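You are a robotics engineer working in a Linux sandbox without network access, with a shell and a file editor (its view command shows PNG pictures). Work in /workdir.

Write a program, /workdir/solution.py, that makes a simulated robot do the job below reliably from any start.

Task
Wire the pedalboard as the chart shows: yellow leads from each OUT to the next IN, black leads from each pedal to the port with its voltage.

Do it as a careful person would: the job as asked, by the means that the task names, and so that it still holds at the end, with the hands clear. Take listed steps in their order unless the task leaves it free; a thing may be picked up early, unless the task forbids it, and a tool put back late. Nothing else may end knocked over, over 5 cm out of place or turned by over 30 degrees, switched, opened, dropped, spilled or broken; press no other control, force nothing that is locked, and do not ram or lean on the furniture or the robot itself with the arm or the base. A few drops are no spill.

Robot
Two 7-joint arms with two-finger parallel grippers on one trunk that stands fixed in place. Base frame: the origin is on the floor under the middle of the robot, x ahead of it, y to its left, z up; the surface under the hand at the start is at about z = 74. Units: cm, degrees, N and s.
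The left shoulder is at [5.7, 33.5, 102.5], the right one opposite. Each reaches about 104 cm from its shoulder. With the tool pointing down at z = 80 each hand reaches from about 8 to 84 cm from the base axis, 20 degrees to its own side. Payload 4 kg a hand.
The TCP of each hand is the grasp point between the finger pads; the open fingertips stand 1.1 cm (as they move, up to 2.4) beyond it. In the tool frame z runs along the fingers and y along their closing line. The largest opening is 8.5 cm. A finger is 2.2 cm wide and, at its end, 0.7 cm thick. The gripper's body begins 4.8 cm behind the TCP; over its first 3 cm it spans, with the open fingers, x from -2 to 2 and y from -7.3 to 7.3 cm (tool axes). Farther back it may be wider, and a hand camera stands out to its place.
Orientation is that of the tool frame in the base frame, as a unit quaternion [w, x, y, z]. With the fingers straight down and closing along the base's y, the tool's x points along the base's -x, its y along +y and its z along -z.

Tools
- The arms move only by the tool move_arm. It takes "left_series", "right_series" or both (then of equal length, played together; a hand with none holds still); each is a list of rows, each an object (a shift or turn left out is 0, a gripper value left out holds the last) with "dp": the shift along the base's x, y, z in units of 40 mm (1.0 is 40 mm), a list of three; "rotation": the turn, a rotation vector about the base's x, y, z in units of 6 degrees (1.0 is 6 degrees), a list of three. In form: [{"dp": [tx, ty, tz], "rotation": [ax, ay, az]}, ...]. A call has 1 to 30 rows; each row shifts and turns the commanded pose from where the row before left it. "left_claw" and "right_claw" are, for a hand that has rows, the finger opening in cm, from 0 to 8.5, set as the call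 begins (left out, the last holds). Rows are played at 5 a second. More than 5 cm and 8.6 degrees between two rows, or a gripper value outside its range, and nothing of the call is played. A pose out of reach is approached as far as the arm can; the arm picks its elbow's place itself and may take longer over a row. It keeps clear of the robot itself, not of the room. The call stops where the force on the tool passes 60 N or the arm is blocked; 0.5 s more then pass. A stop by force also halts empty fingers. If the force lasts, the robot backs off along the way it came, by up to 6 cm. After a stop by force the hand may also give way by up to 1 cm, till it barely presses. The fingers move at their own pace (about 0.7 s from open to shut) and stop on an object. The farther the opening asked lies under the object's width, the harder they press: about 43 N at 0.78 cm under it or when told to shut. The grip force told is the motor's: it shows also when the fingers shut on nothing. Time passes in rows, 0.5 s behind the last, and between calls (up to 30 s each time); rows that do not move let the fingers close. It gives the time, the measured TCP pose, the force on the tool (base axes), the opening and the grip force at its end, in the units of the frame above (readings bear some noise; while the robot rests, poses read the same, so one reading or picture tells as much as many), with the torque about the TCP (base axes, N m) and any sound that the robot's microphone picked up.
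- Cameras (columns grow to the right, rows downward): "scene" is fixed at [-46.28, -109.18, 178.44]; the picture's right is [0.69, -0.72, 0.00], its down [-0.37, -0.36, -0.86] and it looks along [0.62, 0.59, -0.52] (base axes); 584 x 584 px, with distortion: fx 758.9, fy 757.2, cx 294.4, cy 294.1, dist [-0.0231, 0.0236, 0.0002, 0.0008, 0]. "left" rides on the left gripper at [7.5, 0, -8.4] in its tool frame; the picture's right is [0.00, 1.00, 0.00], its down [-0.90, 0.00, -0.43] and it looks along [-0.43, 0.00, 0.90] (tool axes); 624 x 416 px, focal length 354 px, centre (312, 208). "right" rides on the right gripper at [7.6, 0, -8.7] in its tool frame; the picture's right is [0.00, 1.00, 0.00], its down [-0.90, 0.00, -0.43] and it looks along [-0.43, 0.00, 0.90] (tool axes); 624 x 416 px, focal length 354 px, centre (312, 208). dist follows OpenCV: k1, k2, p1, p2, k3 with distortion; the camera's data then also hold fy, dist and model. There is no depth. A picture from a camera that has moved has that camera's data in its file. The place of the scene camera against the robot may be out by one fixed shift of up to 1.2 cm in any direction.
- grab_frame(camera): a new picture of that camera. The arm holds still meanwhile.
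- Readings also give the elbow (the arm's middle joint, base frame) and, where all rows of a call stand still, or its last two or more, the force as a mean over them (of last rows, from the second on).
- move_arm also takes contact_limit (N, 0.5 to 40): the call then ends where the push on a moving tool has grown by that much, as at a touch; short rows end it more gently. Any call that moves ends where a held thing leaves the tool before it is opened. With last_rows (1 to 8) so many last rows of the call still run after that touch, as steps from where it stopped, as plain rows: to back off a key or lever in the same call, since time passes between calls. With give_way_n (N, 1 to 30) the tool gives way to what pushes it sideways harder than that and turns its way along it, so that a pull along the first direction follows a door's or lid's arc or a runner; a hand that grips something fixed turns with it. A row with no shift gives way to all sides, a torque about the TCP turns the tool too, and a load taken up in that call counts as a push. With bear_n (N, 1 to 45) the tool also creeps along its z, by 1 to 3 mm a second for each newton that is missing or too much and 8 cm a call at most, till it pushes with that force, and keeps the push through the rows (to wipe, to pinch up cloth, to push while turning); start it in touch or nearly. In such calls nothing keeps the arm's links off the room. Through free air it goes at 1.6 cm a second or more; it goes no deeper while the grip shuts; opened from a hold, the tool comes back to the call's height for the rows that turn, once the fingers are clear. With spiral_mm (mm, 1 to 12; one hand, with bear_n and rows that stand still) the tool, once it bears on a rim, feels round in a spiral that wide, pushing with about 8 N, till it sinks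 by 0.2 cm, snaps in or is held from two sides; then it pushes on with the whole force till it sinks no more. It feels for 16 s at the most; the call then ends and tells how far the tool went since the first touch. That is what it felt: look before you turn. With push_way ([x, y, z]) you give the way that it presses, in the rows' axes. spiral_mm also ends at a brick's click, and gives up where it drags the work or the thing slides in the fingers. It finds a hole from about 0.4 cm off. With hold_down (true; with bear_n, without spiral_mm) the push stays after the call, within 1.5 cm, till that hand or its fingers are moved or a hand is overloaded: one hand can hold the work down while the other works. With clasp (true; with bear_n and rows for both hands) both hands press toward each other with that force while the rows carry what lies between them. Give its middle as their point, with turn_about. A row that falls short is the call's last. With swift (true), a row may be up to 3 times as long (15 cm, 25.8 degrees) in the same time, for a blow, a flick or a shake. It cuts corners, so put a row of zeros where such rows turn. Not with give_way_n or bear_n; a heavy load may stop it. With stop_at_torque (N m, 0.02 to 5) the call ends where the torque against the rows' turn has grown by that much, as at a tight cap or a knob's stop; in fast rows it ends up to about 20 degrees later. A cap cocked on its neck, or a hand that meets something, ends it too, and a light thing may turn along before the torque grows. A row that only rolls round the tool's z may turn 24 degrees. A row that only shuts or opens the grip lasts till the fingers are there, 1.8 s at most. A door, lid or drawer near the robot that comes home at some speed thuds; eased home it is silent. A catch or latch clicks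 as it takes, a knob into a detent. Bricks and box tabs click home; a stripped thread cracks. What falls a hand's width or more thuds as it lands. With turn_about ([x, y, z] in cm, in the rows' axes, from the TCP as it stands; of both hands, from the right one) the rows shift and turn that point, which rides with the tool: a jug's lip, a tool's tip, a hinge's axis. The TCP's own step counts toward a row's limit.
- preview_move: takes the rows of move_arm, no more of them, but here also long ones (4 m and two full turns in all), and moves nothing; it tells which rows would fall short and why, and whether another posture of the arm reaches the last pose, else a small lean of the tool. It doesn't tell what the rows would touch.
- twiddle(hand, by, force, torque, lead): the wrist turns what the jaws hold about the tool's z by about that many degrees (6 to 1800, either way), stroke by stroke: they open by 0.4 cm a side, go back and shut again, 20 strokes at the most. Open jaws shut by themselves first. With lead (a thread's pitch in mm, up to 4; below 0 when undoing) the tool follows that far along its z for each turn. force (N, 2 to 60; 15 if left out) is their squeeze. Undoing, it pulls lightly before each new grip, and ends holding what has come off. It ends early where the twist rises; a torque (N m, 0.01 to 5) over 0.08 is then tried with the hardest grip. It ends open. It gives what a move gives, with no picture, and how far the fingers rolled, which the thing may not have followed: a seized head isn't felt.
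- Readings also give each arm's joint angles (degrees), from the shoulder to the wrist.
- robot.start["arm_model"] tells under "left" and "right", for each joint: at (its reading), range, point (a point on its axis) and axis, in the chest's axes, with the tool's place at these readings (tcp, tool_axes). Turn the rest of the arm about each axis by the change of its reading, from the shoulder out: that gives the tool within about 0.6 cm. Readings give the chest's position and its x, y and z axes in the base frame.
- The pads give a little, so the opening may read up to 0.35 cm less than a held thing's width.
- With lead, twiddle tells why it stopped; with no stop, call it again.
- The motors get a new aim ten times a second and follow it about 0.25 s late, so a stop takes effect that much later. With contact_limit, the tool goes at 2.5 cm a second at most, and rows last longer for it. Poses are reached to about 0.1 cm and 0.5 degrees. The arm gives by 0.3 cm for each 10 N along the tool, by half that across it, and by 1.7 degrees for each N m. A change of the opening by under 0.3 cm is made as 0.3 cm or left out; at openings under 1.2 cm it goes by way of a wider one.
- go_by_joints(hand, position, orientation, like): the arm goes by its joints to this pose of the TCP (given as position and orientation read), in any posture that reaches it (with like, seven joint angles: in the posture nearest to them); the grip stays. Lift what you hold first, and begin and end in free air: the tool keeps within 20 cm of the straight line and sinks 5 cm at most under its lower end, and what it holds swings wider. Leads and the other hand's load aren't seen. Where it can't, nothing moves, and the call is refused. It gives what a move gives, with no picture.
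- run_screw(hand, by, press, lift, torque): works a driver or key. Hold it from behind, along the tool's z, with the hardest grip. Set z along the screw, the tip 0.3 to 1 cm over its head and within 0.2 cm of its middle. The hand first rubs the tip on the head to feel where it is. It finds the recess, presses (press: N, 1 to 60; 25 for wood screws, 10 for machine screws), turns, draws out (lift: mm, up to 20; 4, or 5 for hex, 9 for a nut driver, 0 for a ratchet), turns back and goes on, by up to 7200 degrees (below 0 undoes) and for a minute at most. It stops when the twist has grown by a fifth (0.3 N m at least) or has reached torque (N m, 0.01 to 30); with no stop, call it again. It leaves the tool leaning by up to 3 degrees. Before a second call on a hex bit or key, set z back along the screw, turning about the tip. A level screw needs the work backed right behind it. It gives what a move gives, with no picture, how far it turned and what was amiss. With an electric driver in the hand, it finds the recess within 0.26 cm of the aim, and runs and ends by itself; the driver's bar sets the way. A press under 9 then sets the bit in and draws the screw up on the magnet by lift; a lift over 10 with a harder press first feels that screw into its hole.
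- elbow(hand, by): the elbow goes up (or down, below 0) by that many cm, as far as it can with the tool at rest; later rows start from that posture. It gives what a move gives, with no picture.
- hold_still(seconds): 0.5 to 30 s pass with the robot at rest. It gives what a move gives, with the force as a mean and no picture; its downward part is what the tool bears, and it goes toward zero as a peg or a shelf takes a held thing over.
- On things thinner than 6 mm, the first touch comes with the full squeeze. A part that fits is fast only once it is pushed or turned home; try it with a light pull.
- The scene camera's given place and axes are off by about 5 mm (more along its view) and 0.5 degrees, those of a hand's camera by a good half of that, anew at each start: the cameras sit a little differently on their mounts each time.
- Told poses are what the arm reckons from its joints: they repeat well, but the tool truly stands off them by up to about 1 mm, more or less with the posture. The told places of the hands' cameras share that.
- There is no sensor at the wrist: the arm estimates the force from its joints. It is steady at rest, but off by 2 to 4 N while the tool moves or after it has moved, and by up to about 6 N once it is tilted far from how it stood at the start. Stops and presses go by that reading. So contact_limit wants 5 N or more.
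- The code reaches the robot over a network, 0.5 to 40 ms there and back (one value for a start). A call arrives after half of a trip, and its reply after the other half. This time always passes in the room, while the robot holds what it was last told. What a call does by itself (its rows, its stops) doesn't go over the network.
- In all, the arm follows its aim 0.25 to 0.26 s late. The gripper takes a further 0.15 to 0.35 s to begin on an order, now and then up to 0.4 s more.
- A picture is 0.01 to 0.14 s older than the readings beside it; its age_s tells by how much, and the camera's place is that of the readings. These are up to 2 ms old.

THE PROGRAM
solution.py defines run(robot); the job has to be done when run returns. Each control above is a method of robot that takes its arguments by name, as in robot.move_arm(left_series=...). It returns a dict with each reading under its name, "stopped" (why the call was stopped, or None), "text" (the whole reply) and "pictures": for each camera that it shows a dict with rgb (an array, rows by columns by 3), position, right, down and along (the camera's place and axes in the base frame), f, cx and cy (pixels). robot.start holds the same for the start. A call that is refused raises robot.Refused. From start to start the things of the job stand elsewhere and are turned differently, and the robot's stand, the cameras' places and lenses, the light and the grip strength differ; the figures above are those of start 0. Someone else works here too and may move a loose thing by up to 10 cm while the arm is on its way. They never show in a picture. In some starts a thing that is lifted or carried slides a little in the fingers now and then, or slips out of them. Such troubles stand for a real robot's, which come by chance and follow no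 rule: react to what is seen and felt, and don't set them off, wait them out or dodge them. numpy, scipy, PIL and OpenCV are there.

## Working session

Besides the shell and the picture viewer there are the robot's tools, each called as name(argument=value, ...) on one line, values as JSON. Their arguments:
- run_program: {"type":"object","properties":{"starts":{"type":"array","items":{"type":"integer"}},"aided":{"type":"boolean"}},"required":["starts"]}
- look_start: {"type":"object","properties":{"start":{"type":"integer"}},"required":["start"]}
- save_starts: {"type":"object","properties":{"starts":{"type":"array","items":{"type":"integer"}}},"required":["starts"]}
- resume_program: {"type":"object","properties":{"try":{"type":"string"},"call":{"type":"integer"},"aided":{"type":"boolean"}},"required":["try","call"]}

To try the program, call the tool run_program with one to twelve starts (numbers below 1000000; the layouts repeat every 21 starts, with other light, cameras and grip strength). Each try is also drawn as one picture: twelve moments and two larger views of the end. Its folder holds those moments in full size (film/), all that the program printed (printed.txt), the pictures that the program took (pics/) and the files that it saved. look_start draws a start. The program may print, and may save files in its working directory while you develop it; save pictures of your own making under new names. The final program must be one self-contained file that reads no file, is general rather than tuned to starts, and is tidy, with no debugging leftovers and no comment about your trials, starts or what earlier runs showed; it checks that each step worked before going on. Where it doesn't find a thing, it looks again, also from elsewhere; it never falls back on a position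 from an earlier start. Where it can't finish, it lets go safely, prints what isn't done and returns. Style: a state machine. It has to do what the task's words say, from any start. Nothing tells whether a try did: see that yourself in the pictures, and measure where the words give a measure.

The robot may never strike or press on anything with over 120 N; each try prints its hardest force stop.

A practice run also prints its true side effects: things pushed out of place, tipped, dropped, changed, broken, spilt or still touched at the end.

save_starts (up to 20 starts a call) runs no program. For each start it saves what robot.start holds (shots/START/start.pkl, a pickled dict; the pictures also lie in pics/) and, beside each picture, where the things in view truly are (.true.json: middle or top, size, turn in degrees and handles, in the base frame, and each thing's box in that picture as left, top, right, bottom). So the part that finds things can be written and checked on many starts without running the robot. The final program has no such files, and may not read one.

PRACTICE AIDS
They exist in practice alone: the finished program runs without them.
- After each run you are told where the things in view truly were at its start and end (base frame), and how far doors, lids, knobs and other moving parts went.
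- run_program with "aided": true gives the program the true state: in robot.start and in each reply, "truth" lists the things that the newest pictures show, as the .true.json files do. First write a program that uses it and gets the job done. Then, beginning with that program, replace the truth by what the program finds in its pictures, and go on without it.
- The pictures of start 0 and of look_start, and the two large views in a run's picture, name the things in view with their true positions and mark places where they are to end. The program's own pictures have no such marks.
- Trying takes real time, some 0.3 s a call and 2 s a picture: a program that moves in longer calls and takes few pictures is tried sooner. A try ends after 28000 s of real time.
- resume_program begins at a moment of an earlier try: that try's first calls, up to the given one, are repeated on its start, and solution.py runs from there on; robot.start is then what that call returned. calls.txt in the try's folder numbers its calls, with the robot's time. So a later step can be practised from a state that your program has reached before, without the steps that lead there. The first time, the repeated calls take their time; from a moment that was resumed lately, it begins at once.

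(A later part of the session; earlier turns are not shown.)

View /workdir/tmp/m_scene_0.png

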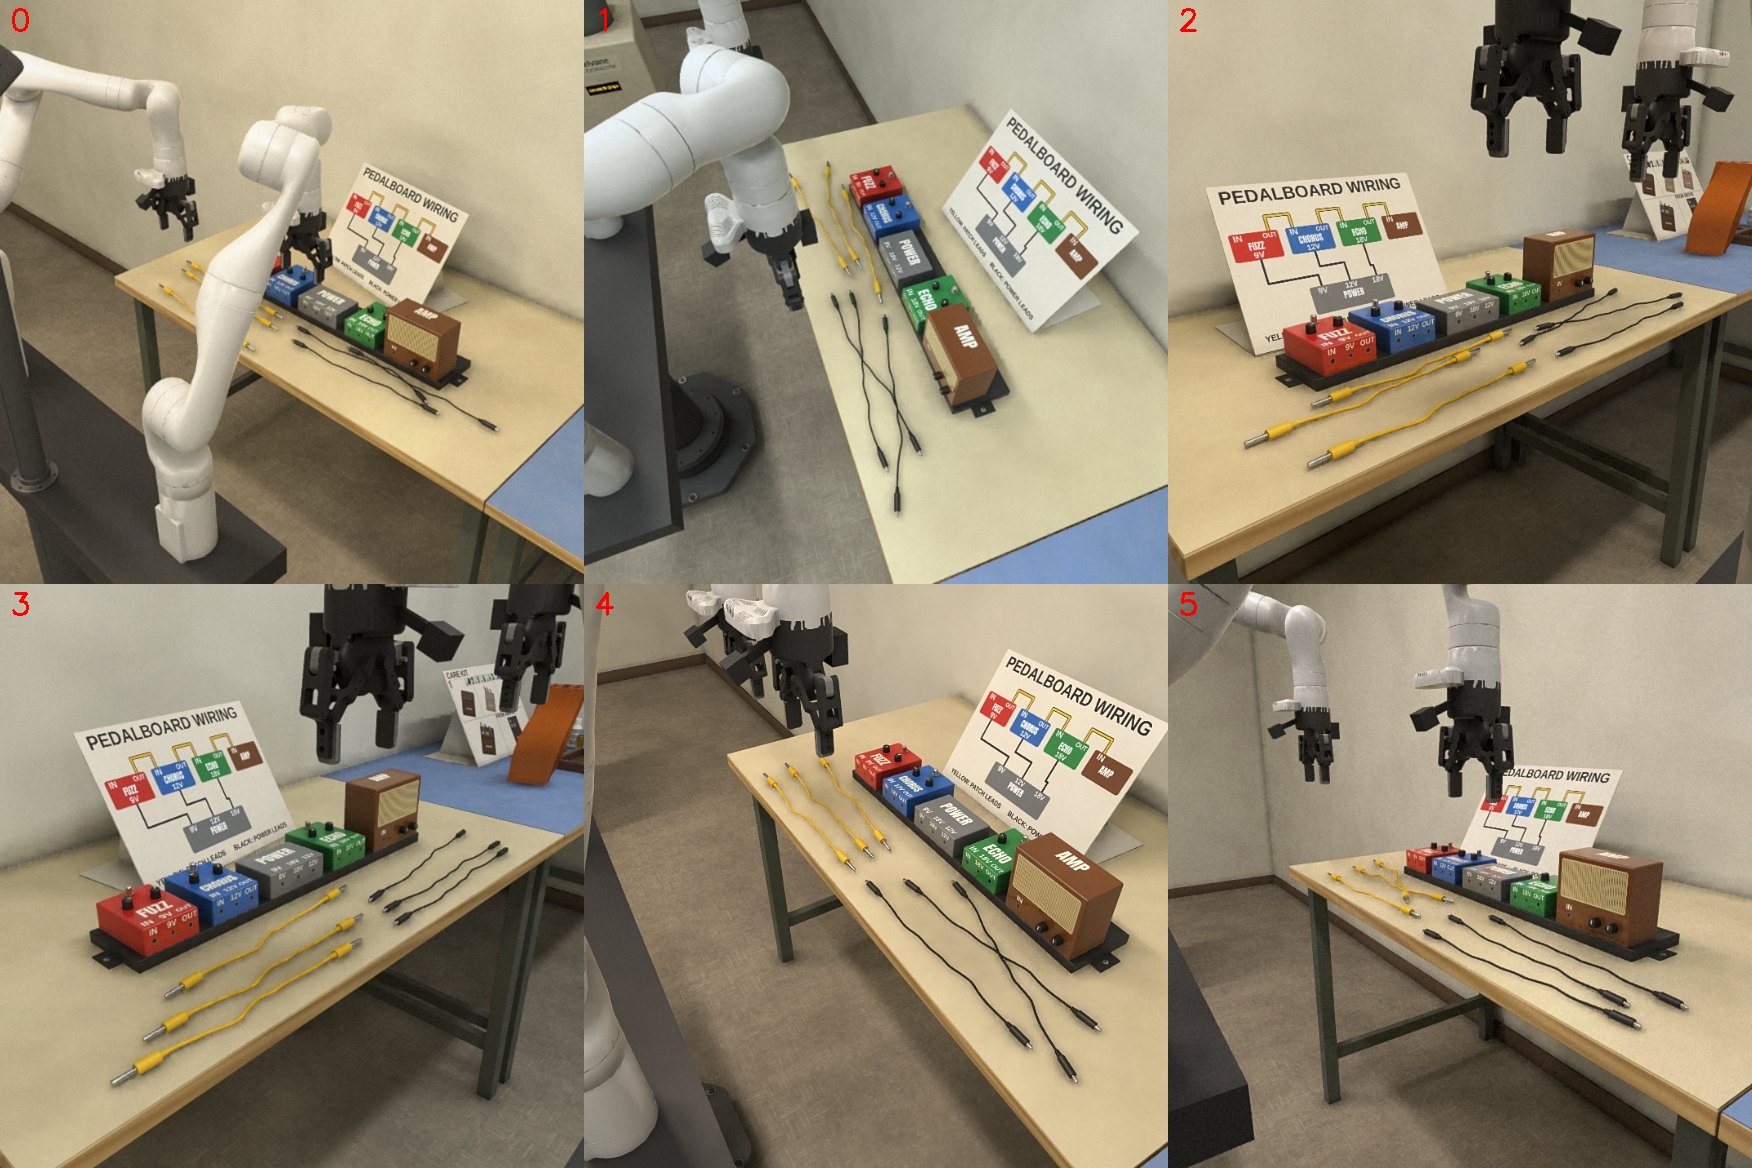

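View /workdir/tmp/m_right_0.png

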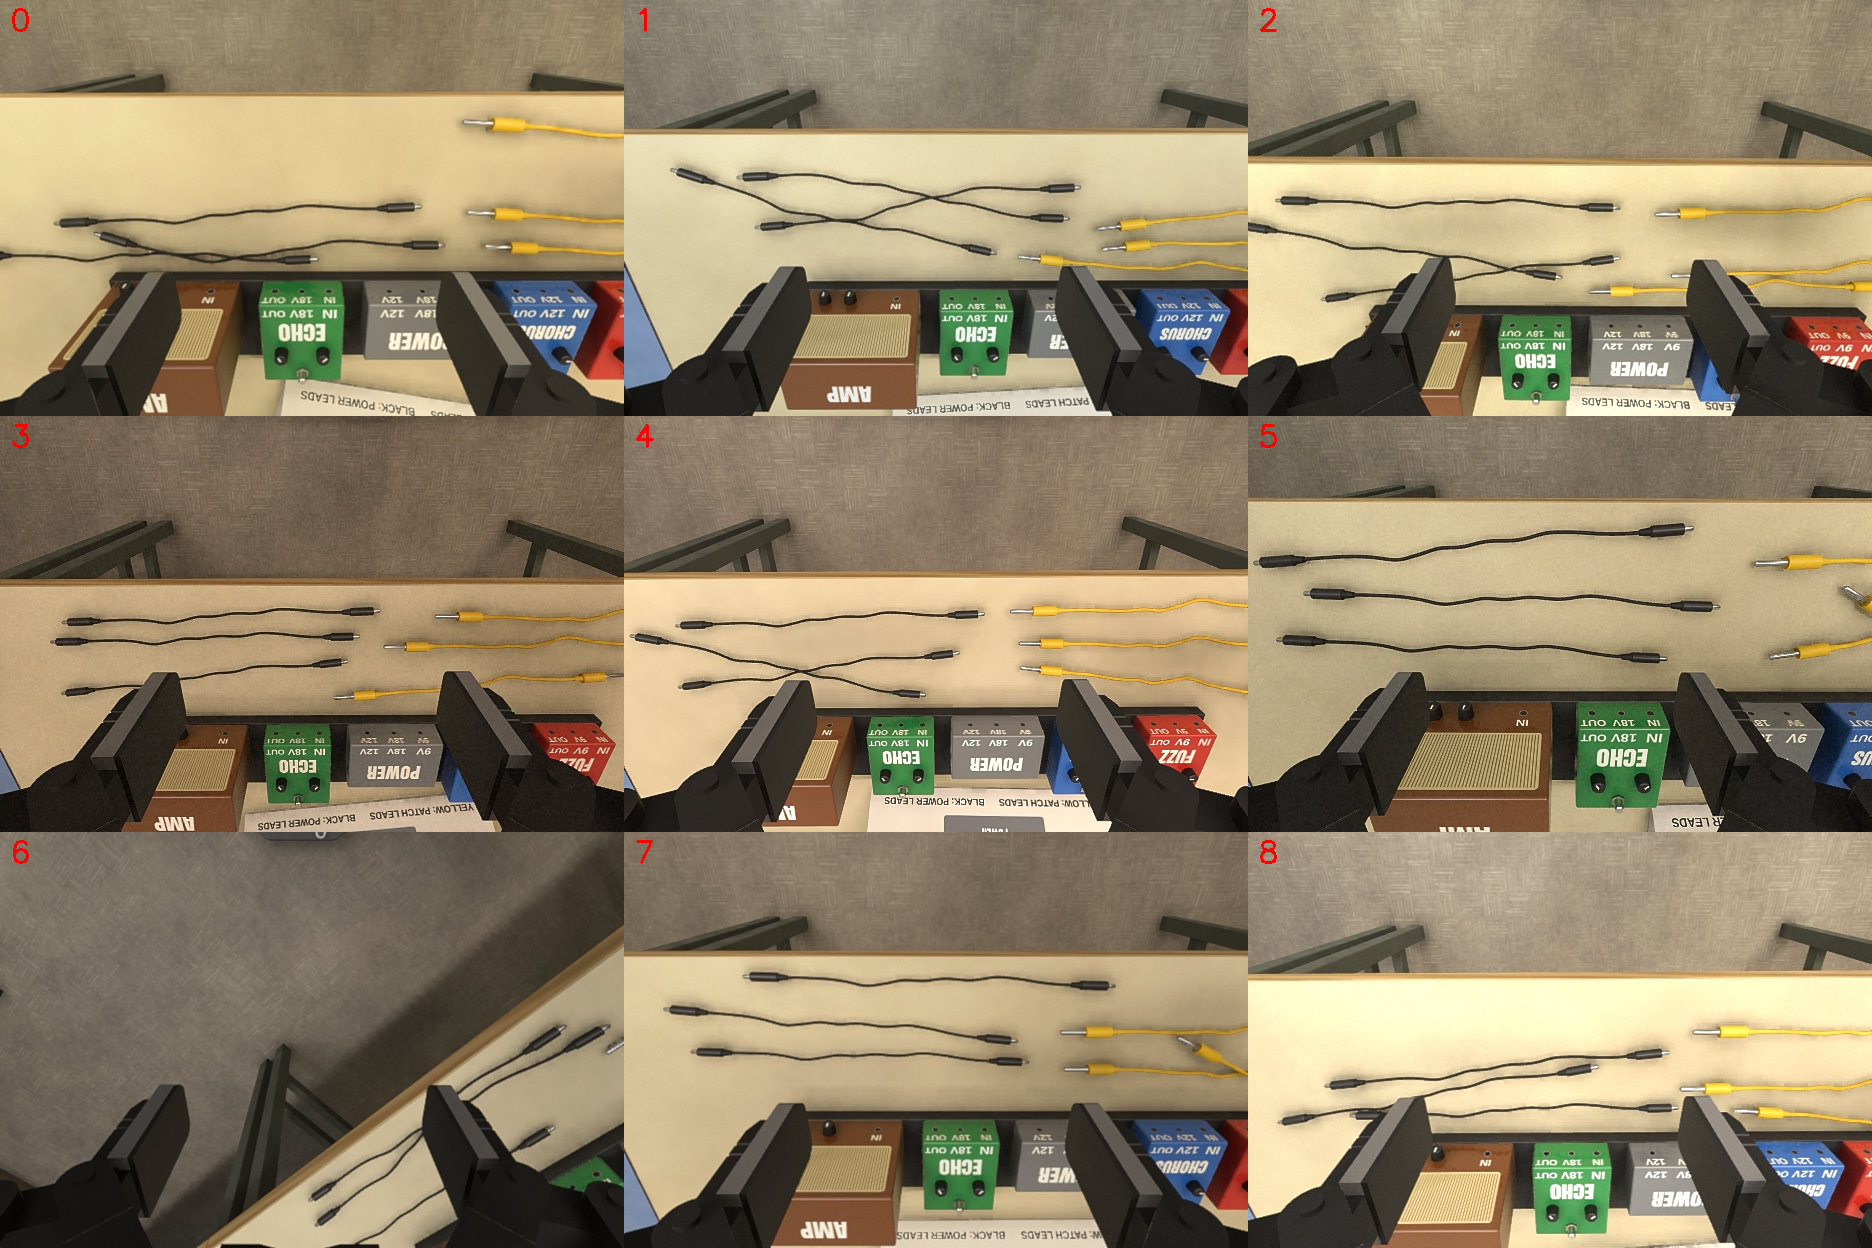

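View /workdir/tmp/m_scene_6.png

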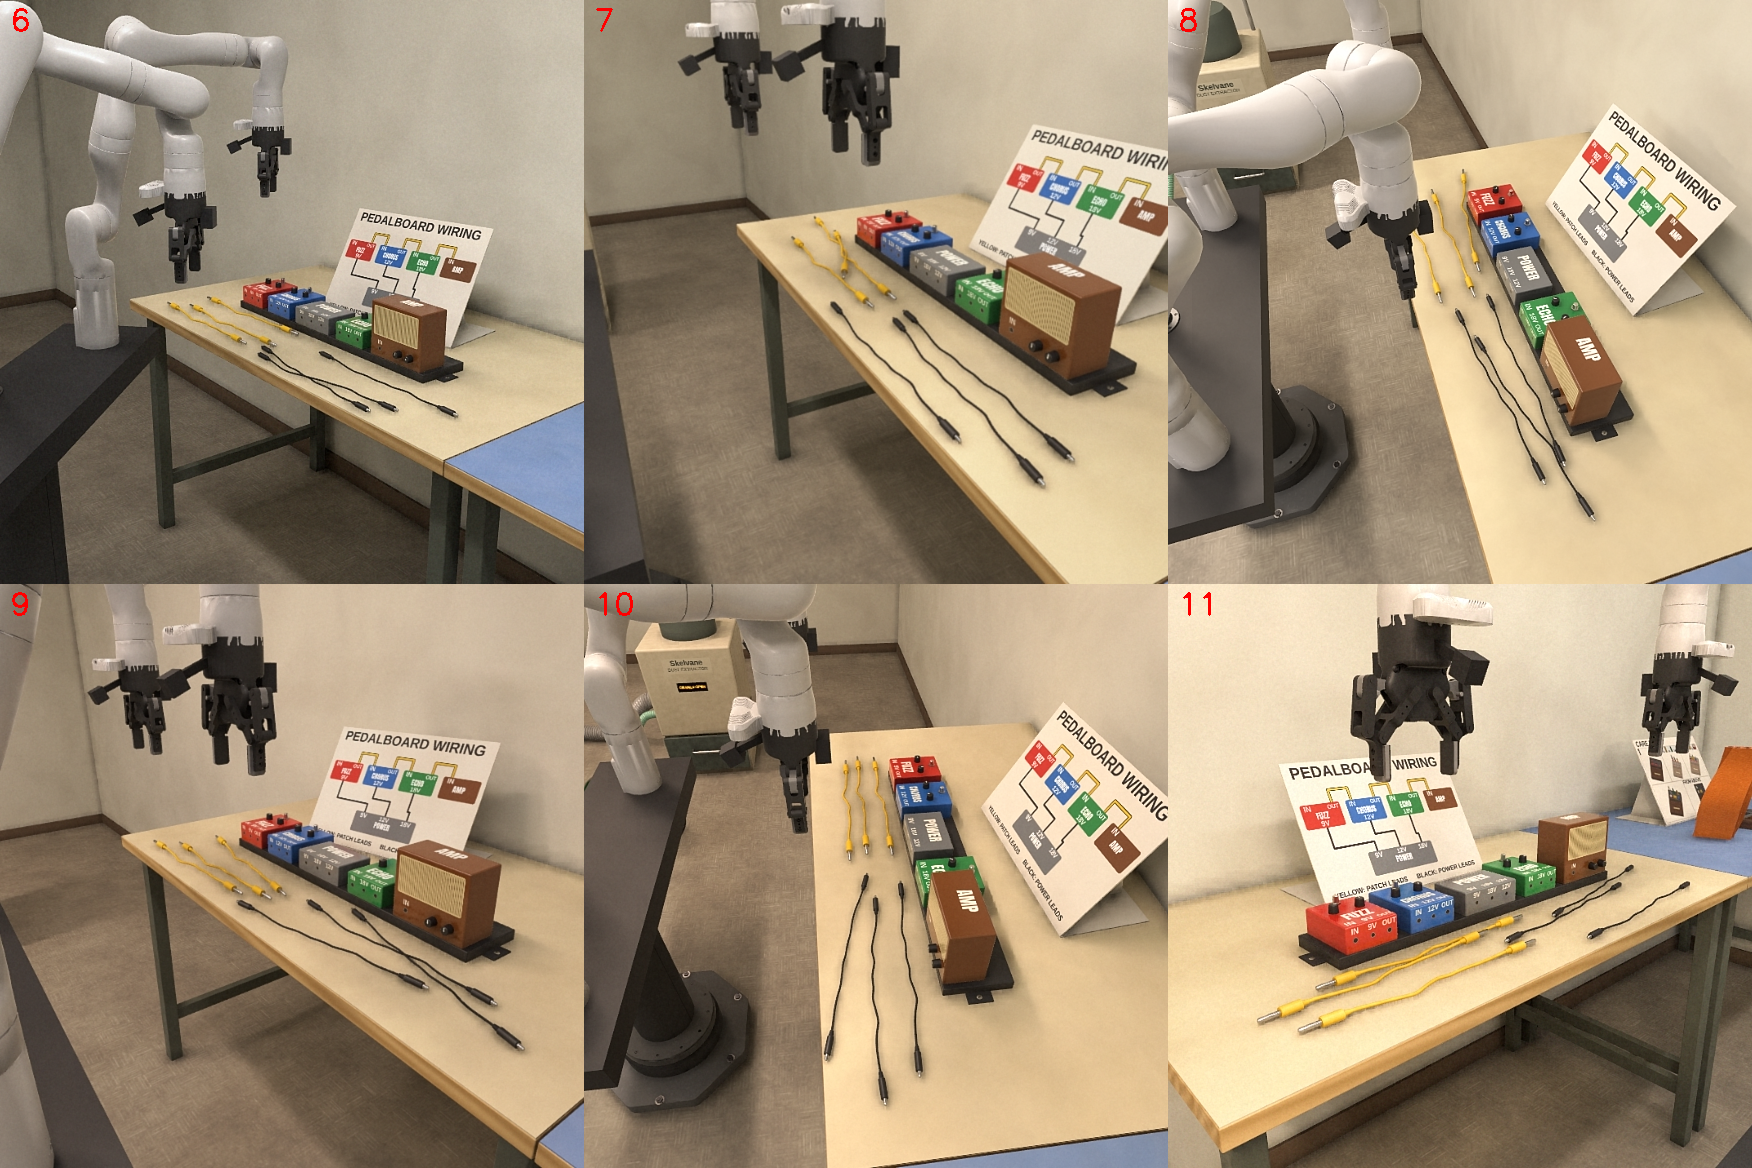

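View /workdir/tmp/m_scene_12.png

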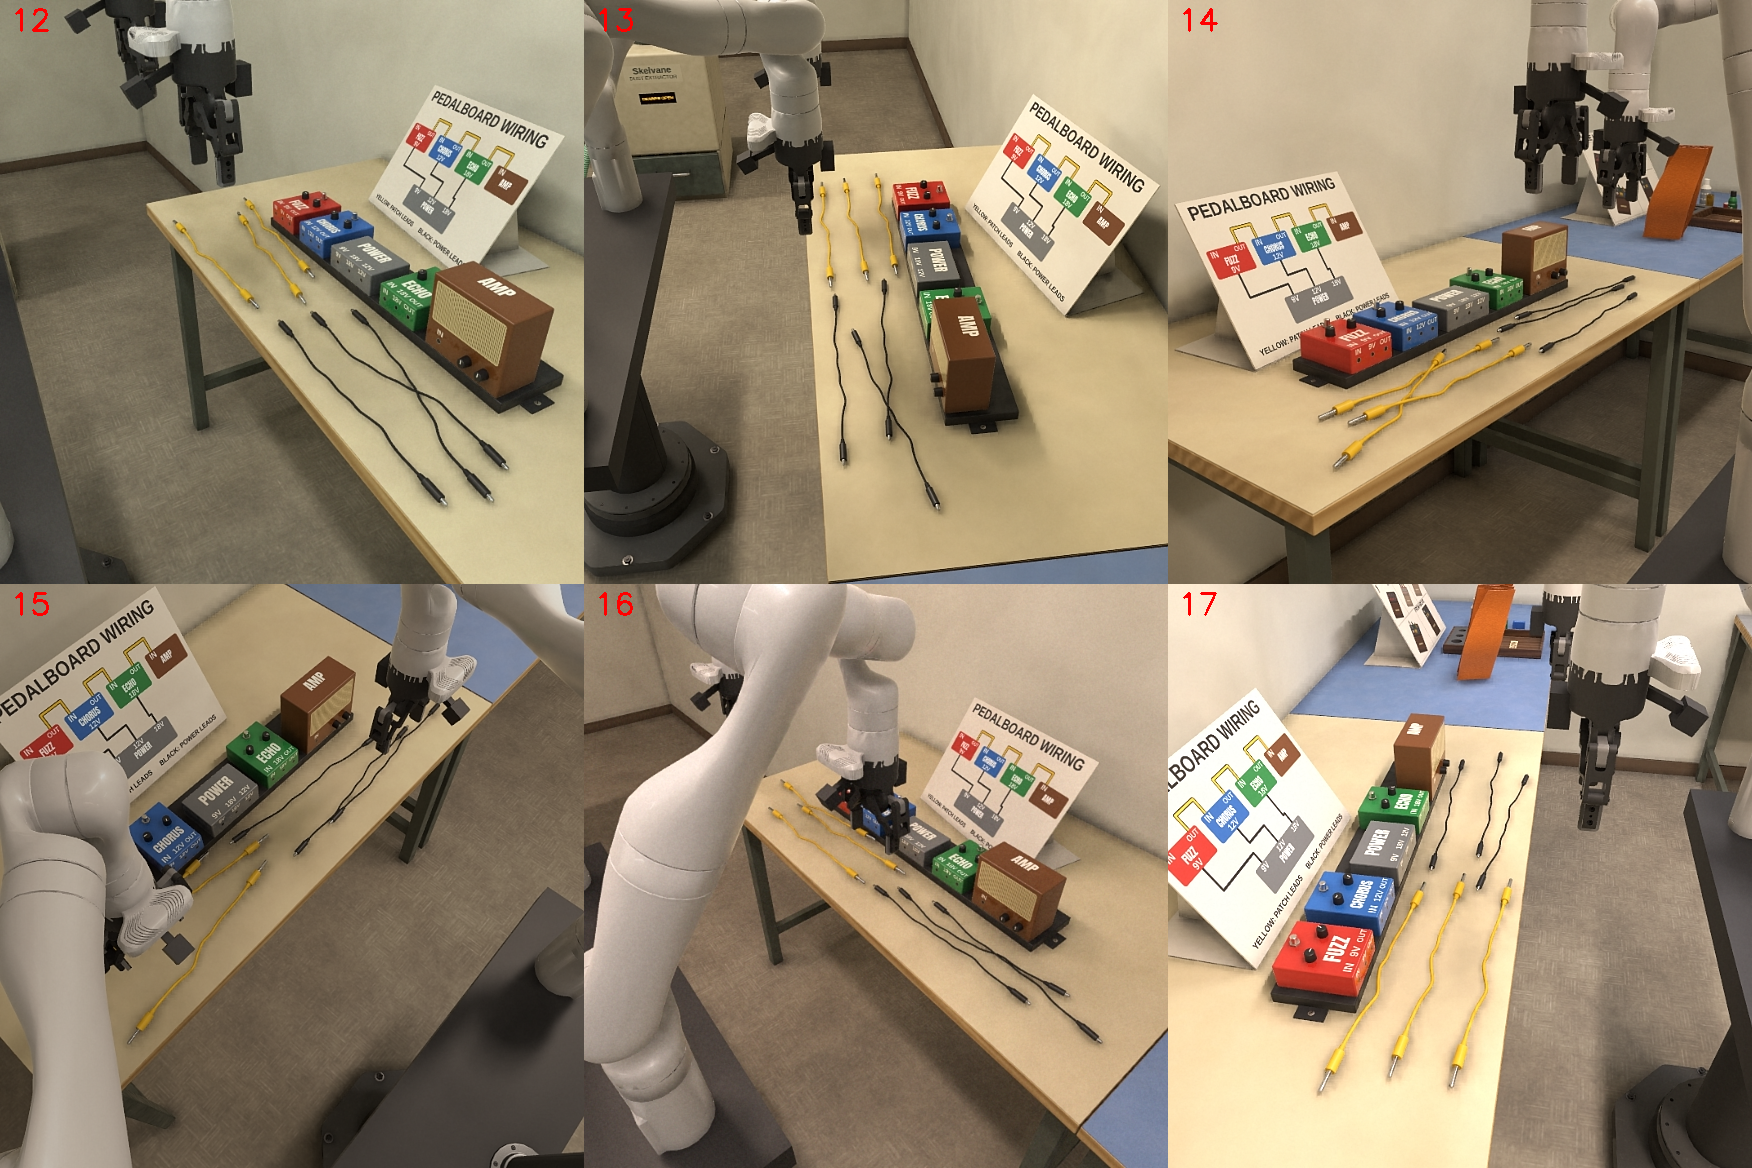

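```bash
cd /workdir; cat > tmp/tr.py <<'E'
import json, pickle, numpy as np
for s in range(21):
    d=pickle.load(open(f'shots/{s}/start.pkl','rb'))
    T={}
    for c in ('scene','left','right'):
        for t in json.load(open(f'shots/{s}/pics/000_{c}.true.json'))['things']:
            T[(t['name'],tuple(t['centre']))]=t
    print(s,'L',d['left_position'],d['left_orientation'],'R',d['right_position'],'chest',d['chest position'], set(k[0] for k in T))
    print('   Y',' | '.join('%.0f,%.0f,%.1f y%d t%d'%(*t['centre'],t['yaw'],t['tilt']) for k,t in T.items() if k[0]=='patch plug'))
    print('   B',' | '.join('%.0f,%.0f,%.1f y%d t%d'%(*t['centre'],t['yaw'],t['tilt']) for k,t in T.items() if k[0]=='power plug'))
E
python3 tmp/tr.py | sed "s/{'patch lead', 'patch plug', 'power lead', 'power plug'}//"
```

```text
0 L [49.13, 23.27, 99.53] [0.0, 0.0, 1.0, 0.0] R [52.24, -15.14, 102.49] chest [0.0, 0.02, 102.48] {'power lead', 'patch lead', 'power plug', 'patch plug'}
   Y 55,38,74.7 y-4 t90 | 52,4,74.7 y-4 t90 | 69,44,74.7 y-3 t90 | 67,9,74.7 y-3 t90 | 65,41,74.7 y-4 t90 | 63,6,74.7 y-4 t90
   B 67,-2,74.5 y0 t90 | 66,-38,74.6 y-19 t88 | 69,-17,74.6 y1 t88 | 68,-54,74.5 y-1 t90
1 L [49.57, 22.33, 105.14] [0.0, 0.001, 1.0, 0.001] R [47.42, -26.54, 106.54] chest [-0.02, -0.02, 102.49] {'power lead', 'patch lead', 'power plug', 'patch plug'}
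   Y 69,23,74.7 y-3 t90 | 67,-12,74.7 y-8 t90 | 67,34,74.7 y-15 t89 | 65,-1,74.7 y7 t90 | 57,32,74.7 y8 t90 | 62,-2,74.7 y8 t90
   B 65,-20,74.5 y-15 t90 | 55,-56,74.5 y-21 t90 | 56,-11,74.5 y3 t90 | 62,-48,74.6 y6 t89
2 L [42.28, 18.23, 109.27] [0.0, -0.001, 1.0, 0.0] R [44.22, -12.46, 104.41] chest [-0.0, 0.0, 102.47] {'power lead', 'patch lead', 'power plug', 'patch plug'}
   Y 54,37,74.7 y3 t90 | 56,2,74.7 y3 t90 | 67,29,74.7 y2 t90 | 68,-6,74.7 y2 t90 | 63,40,74.7 y3 t90 | 65,5,74.7 y3 t90
   B 55,-8,74.6 y-1 t90 | 54,-45,74.6 y-1 t90 | 65,-15,74.6 y-10 t89 | 58,-52,74.5 y-11 t90
3 L [44.12, 13.07, 107.6] [0.001, 0.0, 1.0, 0.0] R [41.76, -19.25, 108.71] chest [0.02, 0.03, 102.48] {'power lead', 'patch lead', 'power plug', 'patch plug'}
   Y 55,35,74.7 y-1 t90 | 54,1,74.7 y-1 t90 | 58,29,74.7 y0 t90 | 58,-6,74.7 y0 t90 | 64,22,74.7 y5 t90 | 67,-12,74.7 y5 t90
   B 53,-13,74.6 y2 t90 | 55,-50,74.6 y2 t90 | 57,-15,74.6 y1 t90 | 58,-52,74.6 y1 t90
4 L [49.08, 23.37, 101.12] [0.0, 0.0, 1.0, 0.0] R [43.12, -15.99, 109.25] chest [-0.0, -0.01, 102.48] {'power lead', 'patch lead', 'power plug', 'patch plug'}
   Y 54,32,74.7 y1 t90 | 54,-3,74.7 y1 t90 | 60,34,74.7 y-1 t90 | 59,-1,74.7 y-1 t90 | 68,34,74.7 y-7 t90 | 64,-0,74.7 y-7 t90
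   B 55,-12,74.6 y2 t90 | 56,-49,74.6 y2 t90 | 68,-20,74.5 y-6 t90 | 58,-56,74.5 y-13 t90
5 L [50.21, 20.81, 98.75] [0.0, 0.0, 1.0, 0.0] R [53.3, -33.0, 99.21] chest [0.02, 0.0, 102.48] {'power lead', 'patch lead', 'power plug', 'patch plug'}
   Y 54,24,74.7 y2 t90 | 55,-10,74.7 y2 t90 | 70,32,74.7 y173 t90 | 60,-1,74.7 y151 t90 | 62,28,74.7 y180 t90 | 65,-6,74.7 y-170 t90
   B 52,-23,74.6 y5 t90 | 55,-60,74.6 y5 t90 | 60,-19,74.6 y-2 t90 | 59,-56,74.6 y-2 t90
6 L [44.65, 47.34, 109.42] [0.0, 0.0, 1.0, 0.001] R [37.53, 2.75, 100.39] chest [-0.0, -0.0, 102.48] {'power lead', 'patch lead', 'power plug', 'patch plug'}
   Y 15,64,74.7 y43 t90 | 38,39,74.7 y43 t90 | 22,63,74.7 y44 t90 | 46,38,74.7 y44 t90 | 24,71,74.7 y46 t90 | 50,47,74.7 y46 t90
   B 60,31,74.6 y44 t90 | 86,4,74.6 y44 t90 | 46,33,74.6 y39 t90 | 70,4,74.6 y44 t90
7 L [44.35, 12.21, 103.88] [-0.001, -0.002, 1.0, 0.0] R [48.75, -24.14, 105.43] chest [-0.01, -0.0, 102.48] {'power lead', 'patch lead', 'power plug', 'patch plug'}
   Y 69,42,74.7 y-6 t90 | 61,8,74.7 y-26 t87 | 58,29,74.7 y0 t90 | 59,-6,74.7 y1 t90 | 69,30,74.7 y-15 t87 | 64,-4,74.7 y-1 t90
   B 53,-6,74.6 y-2 t90 | 52,-44,74.6 y-2 t90 | 60,-17,74.6 y-6 t90 | 56,-54,74.6 y-6 t90
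8 L [51.61, 16.98, 102.21] [0.0, 0.0, 1.0, 0.0] R [46.8, -27.78, 103.05] chest [-0.01, -0.01, 102.46] {'power lead', 'patch lead', 'power plug', 'patch plug'}
   Y 56,26,74.7 y0 t90 | 56,-9,74.7 y0 t90 | 74,32,74.7 y-14 t90 | 67,-2,74.7 y-5 t90 | 63,26,74.7 y0 t90 | 64,-9,74.7 y0 t90
   B 61,-25,74.6 y11 t90 | 68,-62,74.6 y11 t90 | 67,-15,74.6 y1 t90 | 68,-52,74.6 y0 t90
9 L [47.16, 27.04, 101.89] [0.001, 0.0, 1.0, 0.0] R [43.28, -15.52, 105.56] chest [0.0, -0.0, 102.48] {'power lead', 'patch lead', 'power plug', 'patch plug'}
   Y 55,46,74.7 y2 t90 | 56,11,74.7 y2 t90 | 59,40,74.7 y0 t90 | 59,6,74.7 y0 t90 | 68,39,74.7 y-9 t90 | 63,5,74.7 y-9 t90
   B 68,-13,74.5 y-11 t90 | 60,-49,74.5 y-11 t90 | 54,3,74.6 y10 t90 | 60,-34,74.6 y10 t90
10 L [49.2, 23.06, 102.09] [0.0, 0.0, 1.0, 0.0] R [49.74, -22.03, 102.9] chest [0.02, -0.01, 102.5] {'power lead', 'patch lead', 'power plug', 'patch plug'}
   Y 68,35,74.7 y-1 t90 | 67,0,74.7 y-1 t90 | 60,34,74.7 y-3 t90 | 58,-0,74.7 y-3 t90 | 63,36,74.7 y-2 t90 | 62,1,74.7 y-2 t90
   B 62,-17,74.5 y-4 t90 | 59,-54,74.5 y2 t90 | 60,-11,74.5 y-16 t90 | 51,-46,74.5 y-14 t90
11 L [51.75, 34.51, 104.98] [0.001, 0.0, 1.0, 0.0] R [50.9, -19.01, 104.6] chest [0.0, -0.01, 102.48] {'power lead', 'patch lead', 'power plug', 'patch plug'}
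   Y 67,37,74.7 y1 t90 | 67,2,74.7 y0 t90 | 59,44,74.7 y-2 t90 | 58,9,74.7 y-2 t90 | 64,46,74.7 y2 t90 | 66,12,74.7 y4 t90
   B 53,-4,74.6 y4 t90 | 56,-41,74.6 y4 t90 | 61,7,74.6 y7 t90 | 66,-30,74.6 y8 t90
12 L [43.48, 14.88, 109.2] [0.0, 0.001, 1.0, 0.001] R [43.28, -15.42, 104.96] chest [0.02, -0.0, 102.48] {'power lead', 'patch lead', 'power plug', 'patch plug'}
   Y 52,32,74.7 y2 t90 | 53,-2,74.7 y2 t90 | 71,37,74.7 y-6 t90 | 67,2,74.7 y-6 t90 | 66,29,74.7 y-8 t90 | 62,-5,74.7 y-8 t90
   B 55,-13,74.6 y0 t90 | 54,-50,74.6 y0 t90 | 67,-16,74.5 y-1 t90 | 60,-52,74.5 y-3 t90
13 L [51.94, 15.83, 100.63] [0.0, 0.0, 1.0, 0.0] R [50.3, -20.44, 102.33] chest [0.02, 0.02, 102.47] {'power lead', 'patch lead', 'power plug', 'patch plug'}
   Y 54,32,74.7 y0 t90 | 54,-3,74.7 y0 t90 | 68,34,74.7 y0 t90 | 68,-0,74.7 y0 t90 | 60,33,74.7 y2 t90 | 62,-2,74.7 y2 t90
   B 55,-11,74.6 y-2 t90 | 54,-48,74.6 y-2 t90 | 58,-22,74.6 y13 t90 | 66,-58,74.6 y13 t90
14 L [42.39, 17.79, 108.1] [0.0, 0.0, 1.0, 0.0] R [50.4, -20.23, 99.24] chest [-0.0, -0.01, 102.49] {'power lead', 'patch lead', 'power plug', 'patch plug'}
   Y 56,44,74.7 y16 t90 | 67,11,74.7 y22 t89 | 61,34,74.7 y-9 t88 | 58,-0,74.7 y-1 t90 | 66,36,74.7 y-3 t90 | 64,1,74.7 y-3 t90
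   B 55,-4,74.6 y2 t90 | 56,-41,74.6 y2 t90 | 68,-16,74.6 y-8 t90 | 62,-53,74.6 y-8 t90
15 L [52.39, 14.35, 102.54] [0.0, 0.0, 1.0, 0.0] R [50.18, -37.57, 99.82] chest [0.01, -0.01, 102.48] {'power lead', 'patch lead', 'power plug', 'patch plug'}
   Y 67,30,74.7 y4 t90 | 70,-5,74.7 y3 t90 | 54,23,74.7 y9 t90 | 60,-11,74.7 y9 t90 | 69,19,74.7 y-12 t89 | 64,-16,74.7 y-5 t90
   B 57,-32,74.6 y3 t90 | 59,-69,74.6 y3 t90 | 57,-21,74.6 y4 t90 | 60,-58,74.6 y4 t90
16 L [49.4, 22.51, 100.63] [0.0, 0.001, 1.0, 0.0] R [49.07, -23.26, 99.79] chest [0.02, 0.01, 102.46] {'power lead', 'patch lead', 'power plug', 'patch plug'}
   Y 67,41,74.7 y-1 t90 | 70,6,74.7 y8 t90 | 57,30,74.7 y1 t90 | 58,-5,74.7 y1 t90 | 64,26,74.7 y4 t90 | 67,-8,74.7 y5 t90
   B 66,-25,74.5 y-2 t90 | 64,-62,74.5 y-3 t90 | 59,-13,74.6 y2 t90 | 61,-50,74.6 y2 t90
17 L [43.09, 15.91, 107.42] [0.0, 0.002, 1.0, 0.0] R [47.74, -26.02, 103.45] chest [0.01, 0.01, 102.48] {'power lead', 'patch lead', 'power plug', 'patch plug'}
   Y 55,30,74.7 y-4 t90 | 52,-4,74.7 y-4 t90 | 71,34,74.7 y-6 t90 | 68,-1,74.7 y-6 t90 | 63,30,74.7 y-4 t90 | 61,-4,74.7 y-4 t90
   B 57,-6,74.6 y-7 t90 | 53,-43,74.6 y-7 t90 | 59,-16,74.6 y1 t90 | 59,-53,74.6 y1 t90
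18 L [50.88, 19.08, 101.93] [0.0, 0.001, 1.0, 0.0] R [50.41, -20.31, 104.48] chest [0.01, 0.0, 102.49] {'power lead', 'patch lead', 'power plug', 'patch plug'}
   Y 63,37,74.7 y-169 t90 | 69,3,74.7 y-172 t90 | 69,37,74.7 y-10 t90 | 57,4,74.7 y-27 t88 | 58,33,74.7 y5 t90 | 64,-1,74.7 y11 t90
   B 54,-6,74.6 y3 t90 | 56,-44,74.6 y3 t90 | 59,-10,74.6 y2 t90 | 60,-48,74.6 y2 t90
19 L [45.23, 8.07, 106.29] [0.0, 0.0, 1.0, 0.0] R [50.39, -37.33, 101.73] chest [0.02, -0.01, 102.49] {'power lead', 'patch lead', 'power plug', 'patch plug'}
   Y 58,30,74.7 y8 t90 | 66,-4,74.7 y10 t90 | 57,19,74.7 y-2 t90 | 56,-16,74.7 y-2 t90 | 66,20,74.7 y-25 t87 | 61,-14,74.7 y6 t90
   B 54,-27,74.6 y0 t90 | 54,-64,74.6 y0 t90 | 67,-25,74.6 y1 t90 | 68,-62,74.6 y1 t90
20 L [44.3, 12.45, 105.5] [-0.001, -0.001, 1.0, -0.001] R [52.07, -25.19, 100.88] chest [0.01, -0.01, 102.48] {'power lead', 'patch lead', 'power plug', 'patch plug'}
   Y 54,35,74.7 y1 t90 | 54,-0,74.7 y1 t90 | 60,33,74.7 y-3 t90 | 58,-2,74.7 y-3 t90 | 64,30,74.7 y3 t90 | 66,-4,74.7 y3 t90
   B 56,-12,74.6 y-1 t90 | 56,-49,74.6 y-1 t90 | 68,-19,74.6 y4 t90 | 71,-56,74.6 y4 t90
```

```bash
cd /workdir; mkdir -p dev; cat > dev/lib0.py <<'E'
import math, time, pickle
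import numpy as np, cv2
from scipy.spatial.transform import Rotation as Rot

def Rz(a): return Rot.from_euler('z',a,degrees=True).as_matrix()
def Ry(a): return Rot.from_euler('y',a,degrees=True).as_matrix()
DOWN=np.diag([-1.,1.,-1.])
def tool(yaw,tilt): return Rz(yaw)@Ry(-tilt)@DOWN
def qmat(q): return Rot.from_quat([q[1],q[2],q[3],q[0]]).as_matrix()
def matq(R):
    x,y,z,w=Rot.from_matrix(R).as_quat(); return [float(w),float(x),float(y),float(z)]

class Chain:
    def __init__(s,m,chest):
        s.q0=np.array(m['at']); s.pt=np.array(m['point'])+chest; s.ax=np.array(m['axis']); s.ax/=np.linalg.norm(s.ax,axis=1)[:,None]
        s.tcp=np.array(m['tcp'])+chest; s.R=np.array(m['tool_axes']).T; s.rng=np.array(m['range'])
    def fk(s,q):
        R=np.eye(3); t=np.zeros(3); P=[];A=[]
        for i in range(7):
            P.append(R@s.pt[i]+t); A.append(R@s.ax[i])
            Ri=Rot.from_rotvec(s.ax[i]*np.radians(q[i]-s.q0[i])).as_matrix()
            t=t+R@(s.pt[i]-Ri@s.pt[i]); R=R@Ri
        return R@s.tcp+t,R@s.R,np.array(P),np.array(A)
    def ik(s,p,R,q,n=60):
        q=np.array(q,float)
        for _ in range(n):
            pp,RR,P,A=s.fk(q)
            e=np.r_[p-pp,30*Rot.from_matrix(R@RR.T).as_rotvec()]
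            if np.linalg.norm(e)<0.02: break
            J=np.vstack([np.cross(A,pp-P).T,30*A.T])
            d=J.T@np.linalg.solve(J@J.T+4*np.eye(6),e)
            d=np.degrees(d); d*=min(1,15/np.abs(d).max())
            q=np.clip(q+d,s.rng[:,0],s.rng[:,1])
        return q,np.linalg.norm(e)

class Bot:
    def __init__(s,robot):
        s.r=robot; s.last=robot.start; s.n=0; s.log=[]
    def take(s,rep):
        s.last={**s.last,**rep}; return rep
    def pose(s,h): return np.array(s.last[h+'_position'],float),qmat(s.last[h+'_orientation'])
    def rows(s,h,p,R,step=3.0,turn=6.0,start=None):
        p0,R0=start or s.pose(h)
        dp=np.array(p)-p0; rv=Rot.from_matrix(R@R0.T).as_rotvec(degrees=True)
        n=max(1,math.ceil(max(np.linalg.norm(dp)/step,np.linalg.norm(rv)/turn)))
        return [{'dp':(dp/n/4).tolist(),'rotation':(rv/n/6).tolist()}]*n
    def move(s,h,p,R=None,claw=None,step=3.0,turn=6.0,**kw):
        if R is None: R=s.pose(h)[1]
        rows=s.rows(h,p,R,step,turn)
        for i in range(0,len(rows),30):
            a={h+'_series':rows[i:i+30],**kw}
            if claw is not None: a[h+'_claw']=claw
            t=time.time()
            rep=s.take(s.r.move_arm(**a))
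            if rep['stopped']: break
        s.say(h,p,R,rep,time.time()-t)
        return rep
    def say(s,h,p,R,rep,dt=0):
        pp,RR=s.pose(h)
        print('t=%.1f'%rep['time'],h,'at',pp.round(2),'err',(pp-p).round(2),'rot',Rot.from_matrix(RR@R.T).as_rotvec(degrees=True).round(1),'q',np.round(s.last[h+'_joint angles']).astype(int),'F',s.last[h+'_force'],'op',s.last[h+'_opening'],s.last[h+'_grasp_force'],'stop',rep['stopped'],'wall %.1f'%dt, list(rep.get('pictures',{}) or {}))
    def pic(s,cam,tag=''):
        t=time.time()
        rep=s.r.grab_frame(camera=cam)
        pic=rep['pictures'][cam]
        d=dict(pic); d['tag']=tag; d['cam']=cam
        for h in ('left','right'):
            d[h]=s.pose(h); d[h+'_opening']=s.last[h+'_opening']
        d['truth']=rep.get('truth')
        pickle.dump(d,open('p%03d.pkl'%s.n,'wb')); print('pic',s.n,cam,tag,'wall %.1f'%(time.time()-t)); s.n+=1
        return pic
E
cat > dev/e1.py <<'E'
def run(robot):
    b=Bot(robot)
    print([k for k in dir(robot) if not k.startswith('_')])
    st=robot.start
    rep=b.move('left',[58,20,92],tool(0,20))
    print(rep['text']); print(rep.keys())
    b.pic('left')
    rep=b.move('left',[64,18,83],tool(0,20)); b.pic('left')
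    rep=b.move('left',[64,8,83],tool(0,20)); b.pic('left')
    rep=b.move('left',[64,-3,83],tool(0,20)); b.pic('left')
    rep=b.move('left',[55,30,98],tool(0,20))
    rep=b.move('right',[58,-15,92],tool(0,20)); b.pic('right')
    rep=b.move('right',[64,-3,83],tool(0,20)); b.pic('right')
    rep=b.move('right',[64,-14,83],tool(0,20)); b.pic('right')
    rep=b.move('right',[64,-24,83],tool(0,20)); b.pic('right'); b.pic('scene')
    rep=b.move('right',[55,-30,98],tool(0,20))
    for h in ('left','right'):
        p,R=b.pose(h)
        for yaw in (90,-90):
            print(h,yaw,robot.preview_move(**{h+'_series':b.rows(h,p,tool(yaw,20))})['text'])
    for h in ('left','right'):
        p,R=b.pose(h)
        q=np.array(b.last[h+'_joint angles']); q[4]-=180*np.sign(q[4]); q[5]*=-1; q[6]-=180*np.sign(q[6])
        try:
            rep=b.take(robot.go_by_joints(hand=h,position=p.tolist(),orientation=matq(R),like=q.tolist()))
            print(rep['text'])
        except robot.Refused as e: print('refused',e)
        for yaw in (90,0,-90,0):
            b.move(h,p,tool(yaw,20))
    b.pic('scene')
E
cat dev/lib0.py dev/e1.py > solution.py
```

```text
(no output)
```

run_program(starts=[0], aided=true)

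```text
start 0: the program ran to its end; ended at 66 s after 34 calls; force stops 0; side effects: none; picture: runs/003_start0/film.png
truly, at the start (base frame, cm): patch lead middle [53.7, 21.0, 74.4]; patch plug middle [55.0, 38.3, 74.7], turned -4.0 degrees; patch plug middle [52.5, 3.7, 74.7], turned -4.0 degrees; patch lead middle [68.0, 26.3, 74.4]; patch plug middle [68.9, 43.6, 74.7], turned -3.0 degrees; patch plug middle [67.1, 8.9, 74.7], turned -3.0 degrees; patch lead middle [63.7, 23.3, 74.4]; patch plug middle [64.8, 40.6, 74.7], turned -4.0 degrees; patch plug middle [62.6, 6.0, 74.7], turned -4.0 degrees; power lead middle [67.6, -20.1, 74.3]; power plug middle [66.8, -1.7, 74.5], turned 0.0 degrees; power plug middle [65.9, -38.2, 74.6], turned -19.0 degrees; power lead middle [68.5, -35.3, 74.3]; power plug middle [68.8, -16.8, 74.6], turned 1.0 degrees; power plug middle [68.2, -53.9, 74.5], turned -1.0 degrees; power lead middle [62.8, -23.7, 74.3]
truly, at the end (base frame, cm): patch lead middle [53.7, 21.0, 74.4]; patch plug middle [55.0, 38.3, 74.7], turned -4.0 degrees; patch plug middle [52.5, 3.7, 74.7], turned -4.0 degrees; patch lead middle [68.0, 26.3, 74.4]; patch plug middle [68.9, 43.6, 74.7], turned -3.0 degrees; patch plug middle [67.1, 8.9, 74.7], turned -3.0 degrees; patch lead middle [63.7, 23.3, 74.4]; patch plug middle [64.8, 40.6, 74.7], turned -4.0 degrees; patch plug middle [62.6, 6.0, 74.7], turned -4.0 degrees; power lead middle [67.6, -20.1, 74.3]; power plug middle [66.8, -1.7, 74.5], turned 0.0 degrees; power plug middle [65.9, -38.2, 74.6], turned -19.0 degrees; power lead middle [68.5, -35.3, 74.3]; power plug middle [68.8, -16.8, 74.6], turned 1.0 degrees; power plug middle [68.2, -53.9, 74.5], turned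 -1.0 degrees; power lead middle [62.8, -23.7, 74.3]
on: [55.06, -30.04, 97.86]
right_orientation: [0.172, 0.0, 0.985, -0.003]
right_force: [0.7, -0.1, 0.3]
right_moment: [0.04, 0.17, -0.07]
right_opening: 8.52
right_grasp_force: 0.1
right_joint angles: [-26.5, 21.1, -41.4, 103.4, 26.1, 43.3, 153.0]
right_elbow: [18.91, -40.22, 141.9]
chest position: [0.0, 0.02, 102.48]
chest axes: [[1.0, 0.0, 0.0], [0.0, 1.0, 0.0], [0.0, 0.0, 1.0]]
t=30.5 left at [54.99 29.97 98.09] err [ 0.04 -0.01  0.01] rot [ 0.1 -0.4  0.7] q [  -7   37  -40   80 -140  -84 -129] F [-0.8, -1.9, 0.3] op 8.52 0.1 stop None wall 4.1 []
t=34.2 left at [54.97 29.98 98.13] err [0.02 0.   0.05] rot [ 0.2 -0.1 -0.2] q [ -43   33  -72  103 -130  -54  -47] F [-0.9, -3.3, 0.7] op 8.52 0.0 stop None wall 3.4 []
t=37.7 left at [54.93 29.98 98.06] err [-0.02  0.   -0.02] rot [ 0.  -0.1 -0.2] q [ -46   64  -96   82 -131  -86   50] F [0.1, -1.3, -0.4] op 8.52 0.0 stop None wall 3.9 []
t=41.4 left at [54.89 29.93 98.16] err [-0.06 -0.05  0.08] rot [-0.3  0.1  0.2] q [ -43   33  -72  103 -131  -54  -46] F [-0.8, -3.5, 2.1] op 8.52 0.1 stop None wall 3.3 []
time: 51.8
left_position: [54.91, 29.95, 98.15]
left_orientation: [0.173, -0.001, 0.985, -0.002]
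left_force: [-1.6, -2.5, 0.4]
left_moment: [0.58, -0.34, 0.17]
left_opening: 8.52
left_grasp_force: 0.1
left_joint angles: [-43.0, 33.0, -71.8, 103.1, -131.3, -54.3, -46.3]
left_elbow: [21.71, 49.0, 138.1]
right_position: [55.12, -30.03, 97.9]
right_orientation: [0.172, -0.001, 0.985, -0.001]
right_force: [1.1, 0.2, 0.3]
right_moment: [0.05, 0.29, -0.14]
right_opening: 8.52
right_grasp_force: 0.0
right_joint angles: [-26.6, 21.2, -41.5, 103.3, -153.9, -43.4, -26.8]
right_elbow: [18.9, -40.3, 141.88]
chest position: [0.0, 0.02, 102.48]
chest axes: [[1.0, 0.0, 0.0], [0.0, 1.0, 0.0], [0.0, 0.0, 1.0]]
t=55.3 right at [ 55.06 -29.97  97.83] err [ 0.    0.07 -0.03] rot [-0.2 -0.1 -0.1] q [ -45   50  -75   82 -150  -74   64] F [1.5, 1.5, 0.3] op 8.52 0.1 stop None wall 3.8 []
t=58.9 right at [ 55.03 -30.07  97.94] err [-0.03 -0.03  0.08] rot [-0.1 -0.3 -0.2] q [ -27   21  -42  104 -153  -43  -28] F [-0.7, 0.1, 0.8] op 8.52 0.0 stop None wall 3.3 []
t=62.4 right at [ 55.09 -29.98  97.67] err [ 0.03  0.06 -0.19] rot [ 0.1 -0.3  0.1] q [   7   32  -14   81 -153  -76 -118] F [1.6, -0.7, 0.1] op 8.52 0.1 stop None wall 3.9 []
t=65.9 right at [ 55.02 -30.05  97.82] err [-0.04 -0.01 -0.04] rot [-0.6  0.1  0. ] q [ -26   21  -41  104 -154  -43  -27] F [0.5, 0.1, -0.1] op 8.52 0.1 stop None wall 3.2 []
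pic 9 scene  wall 1.5
```

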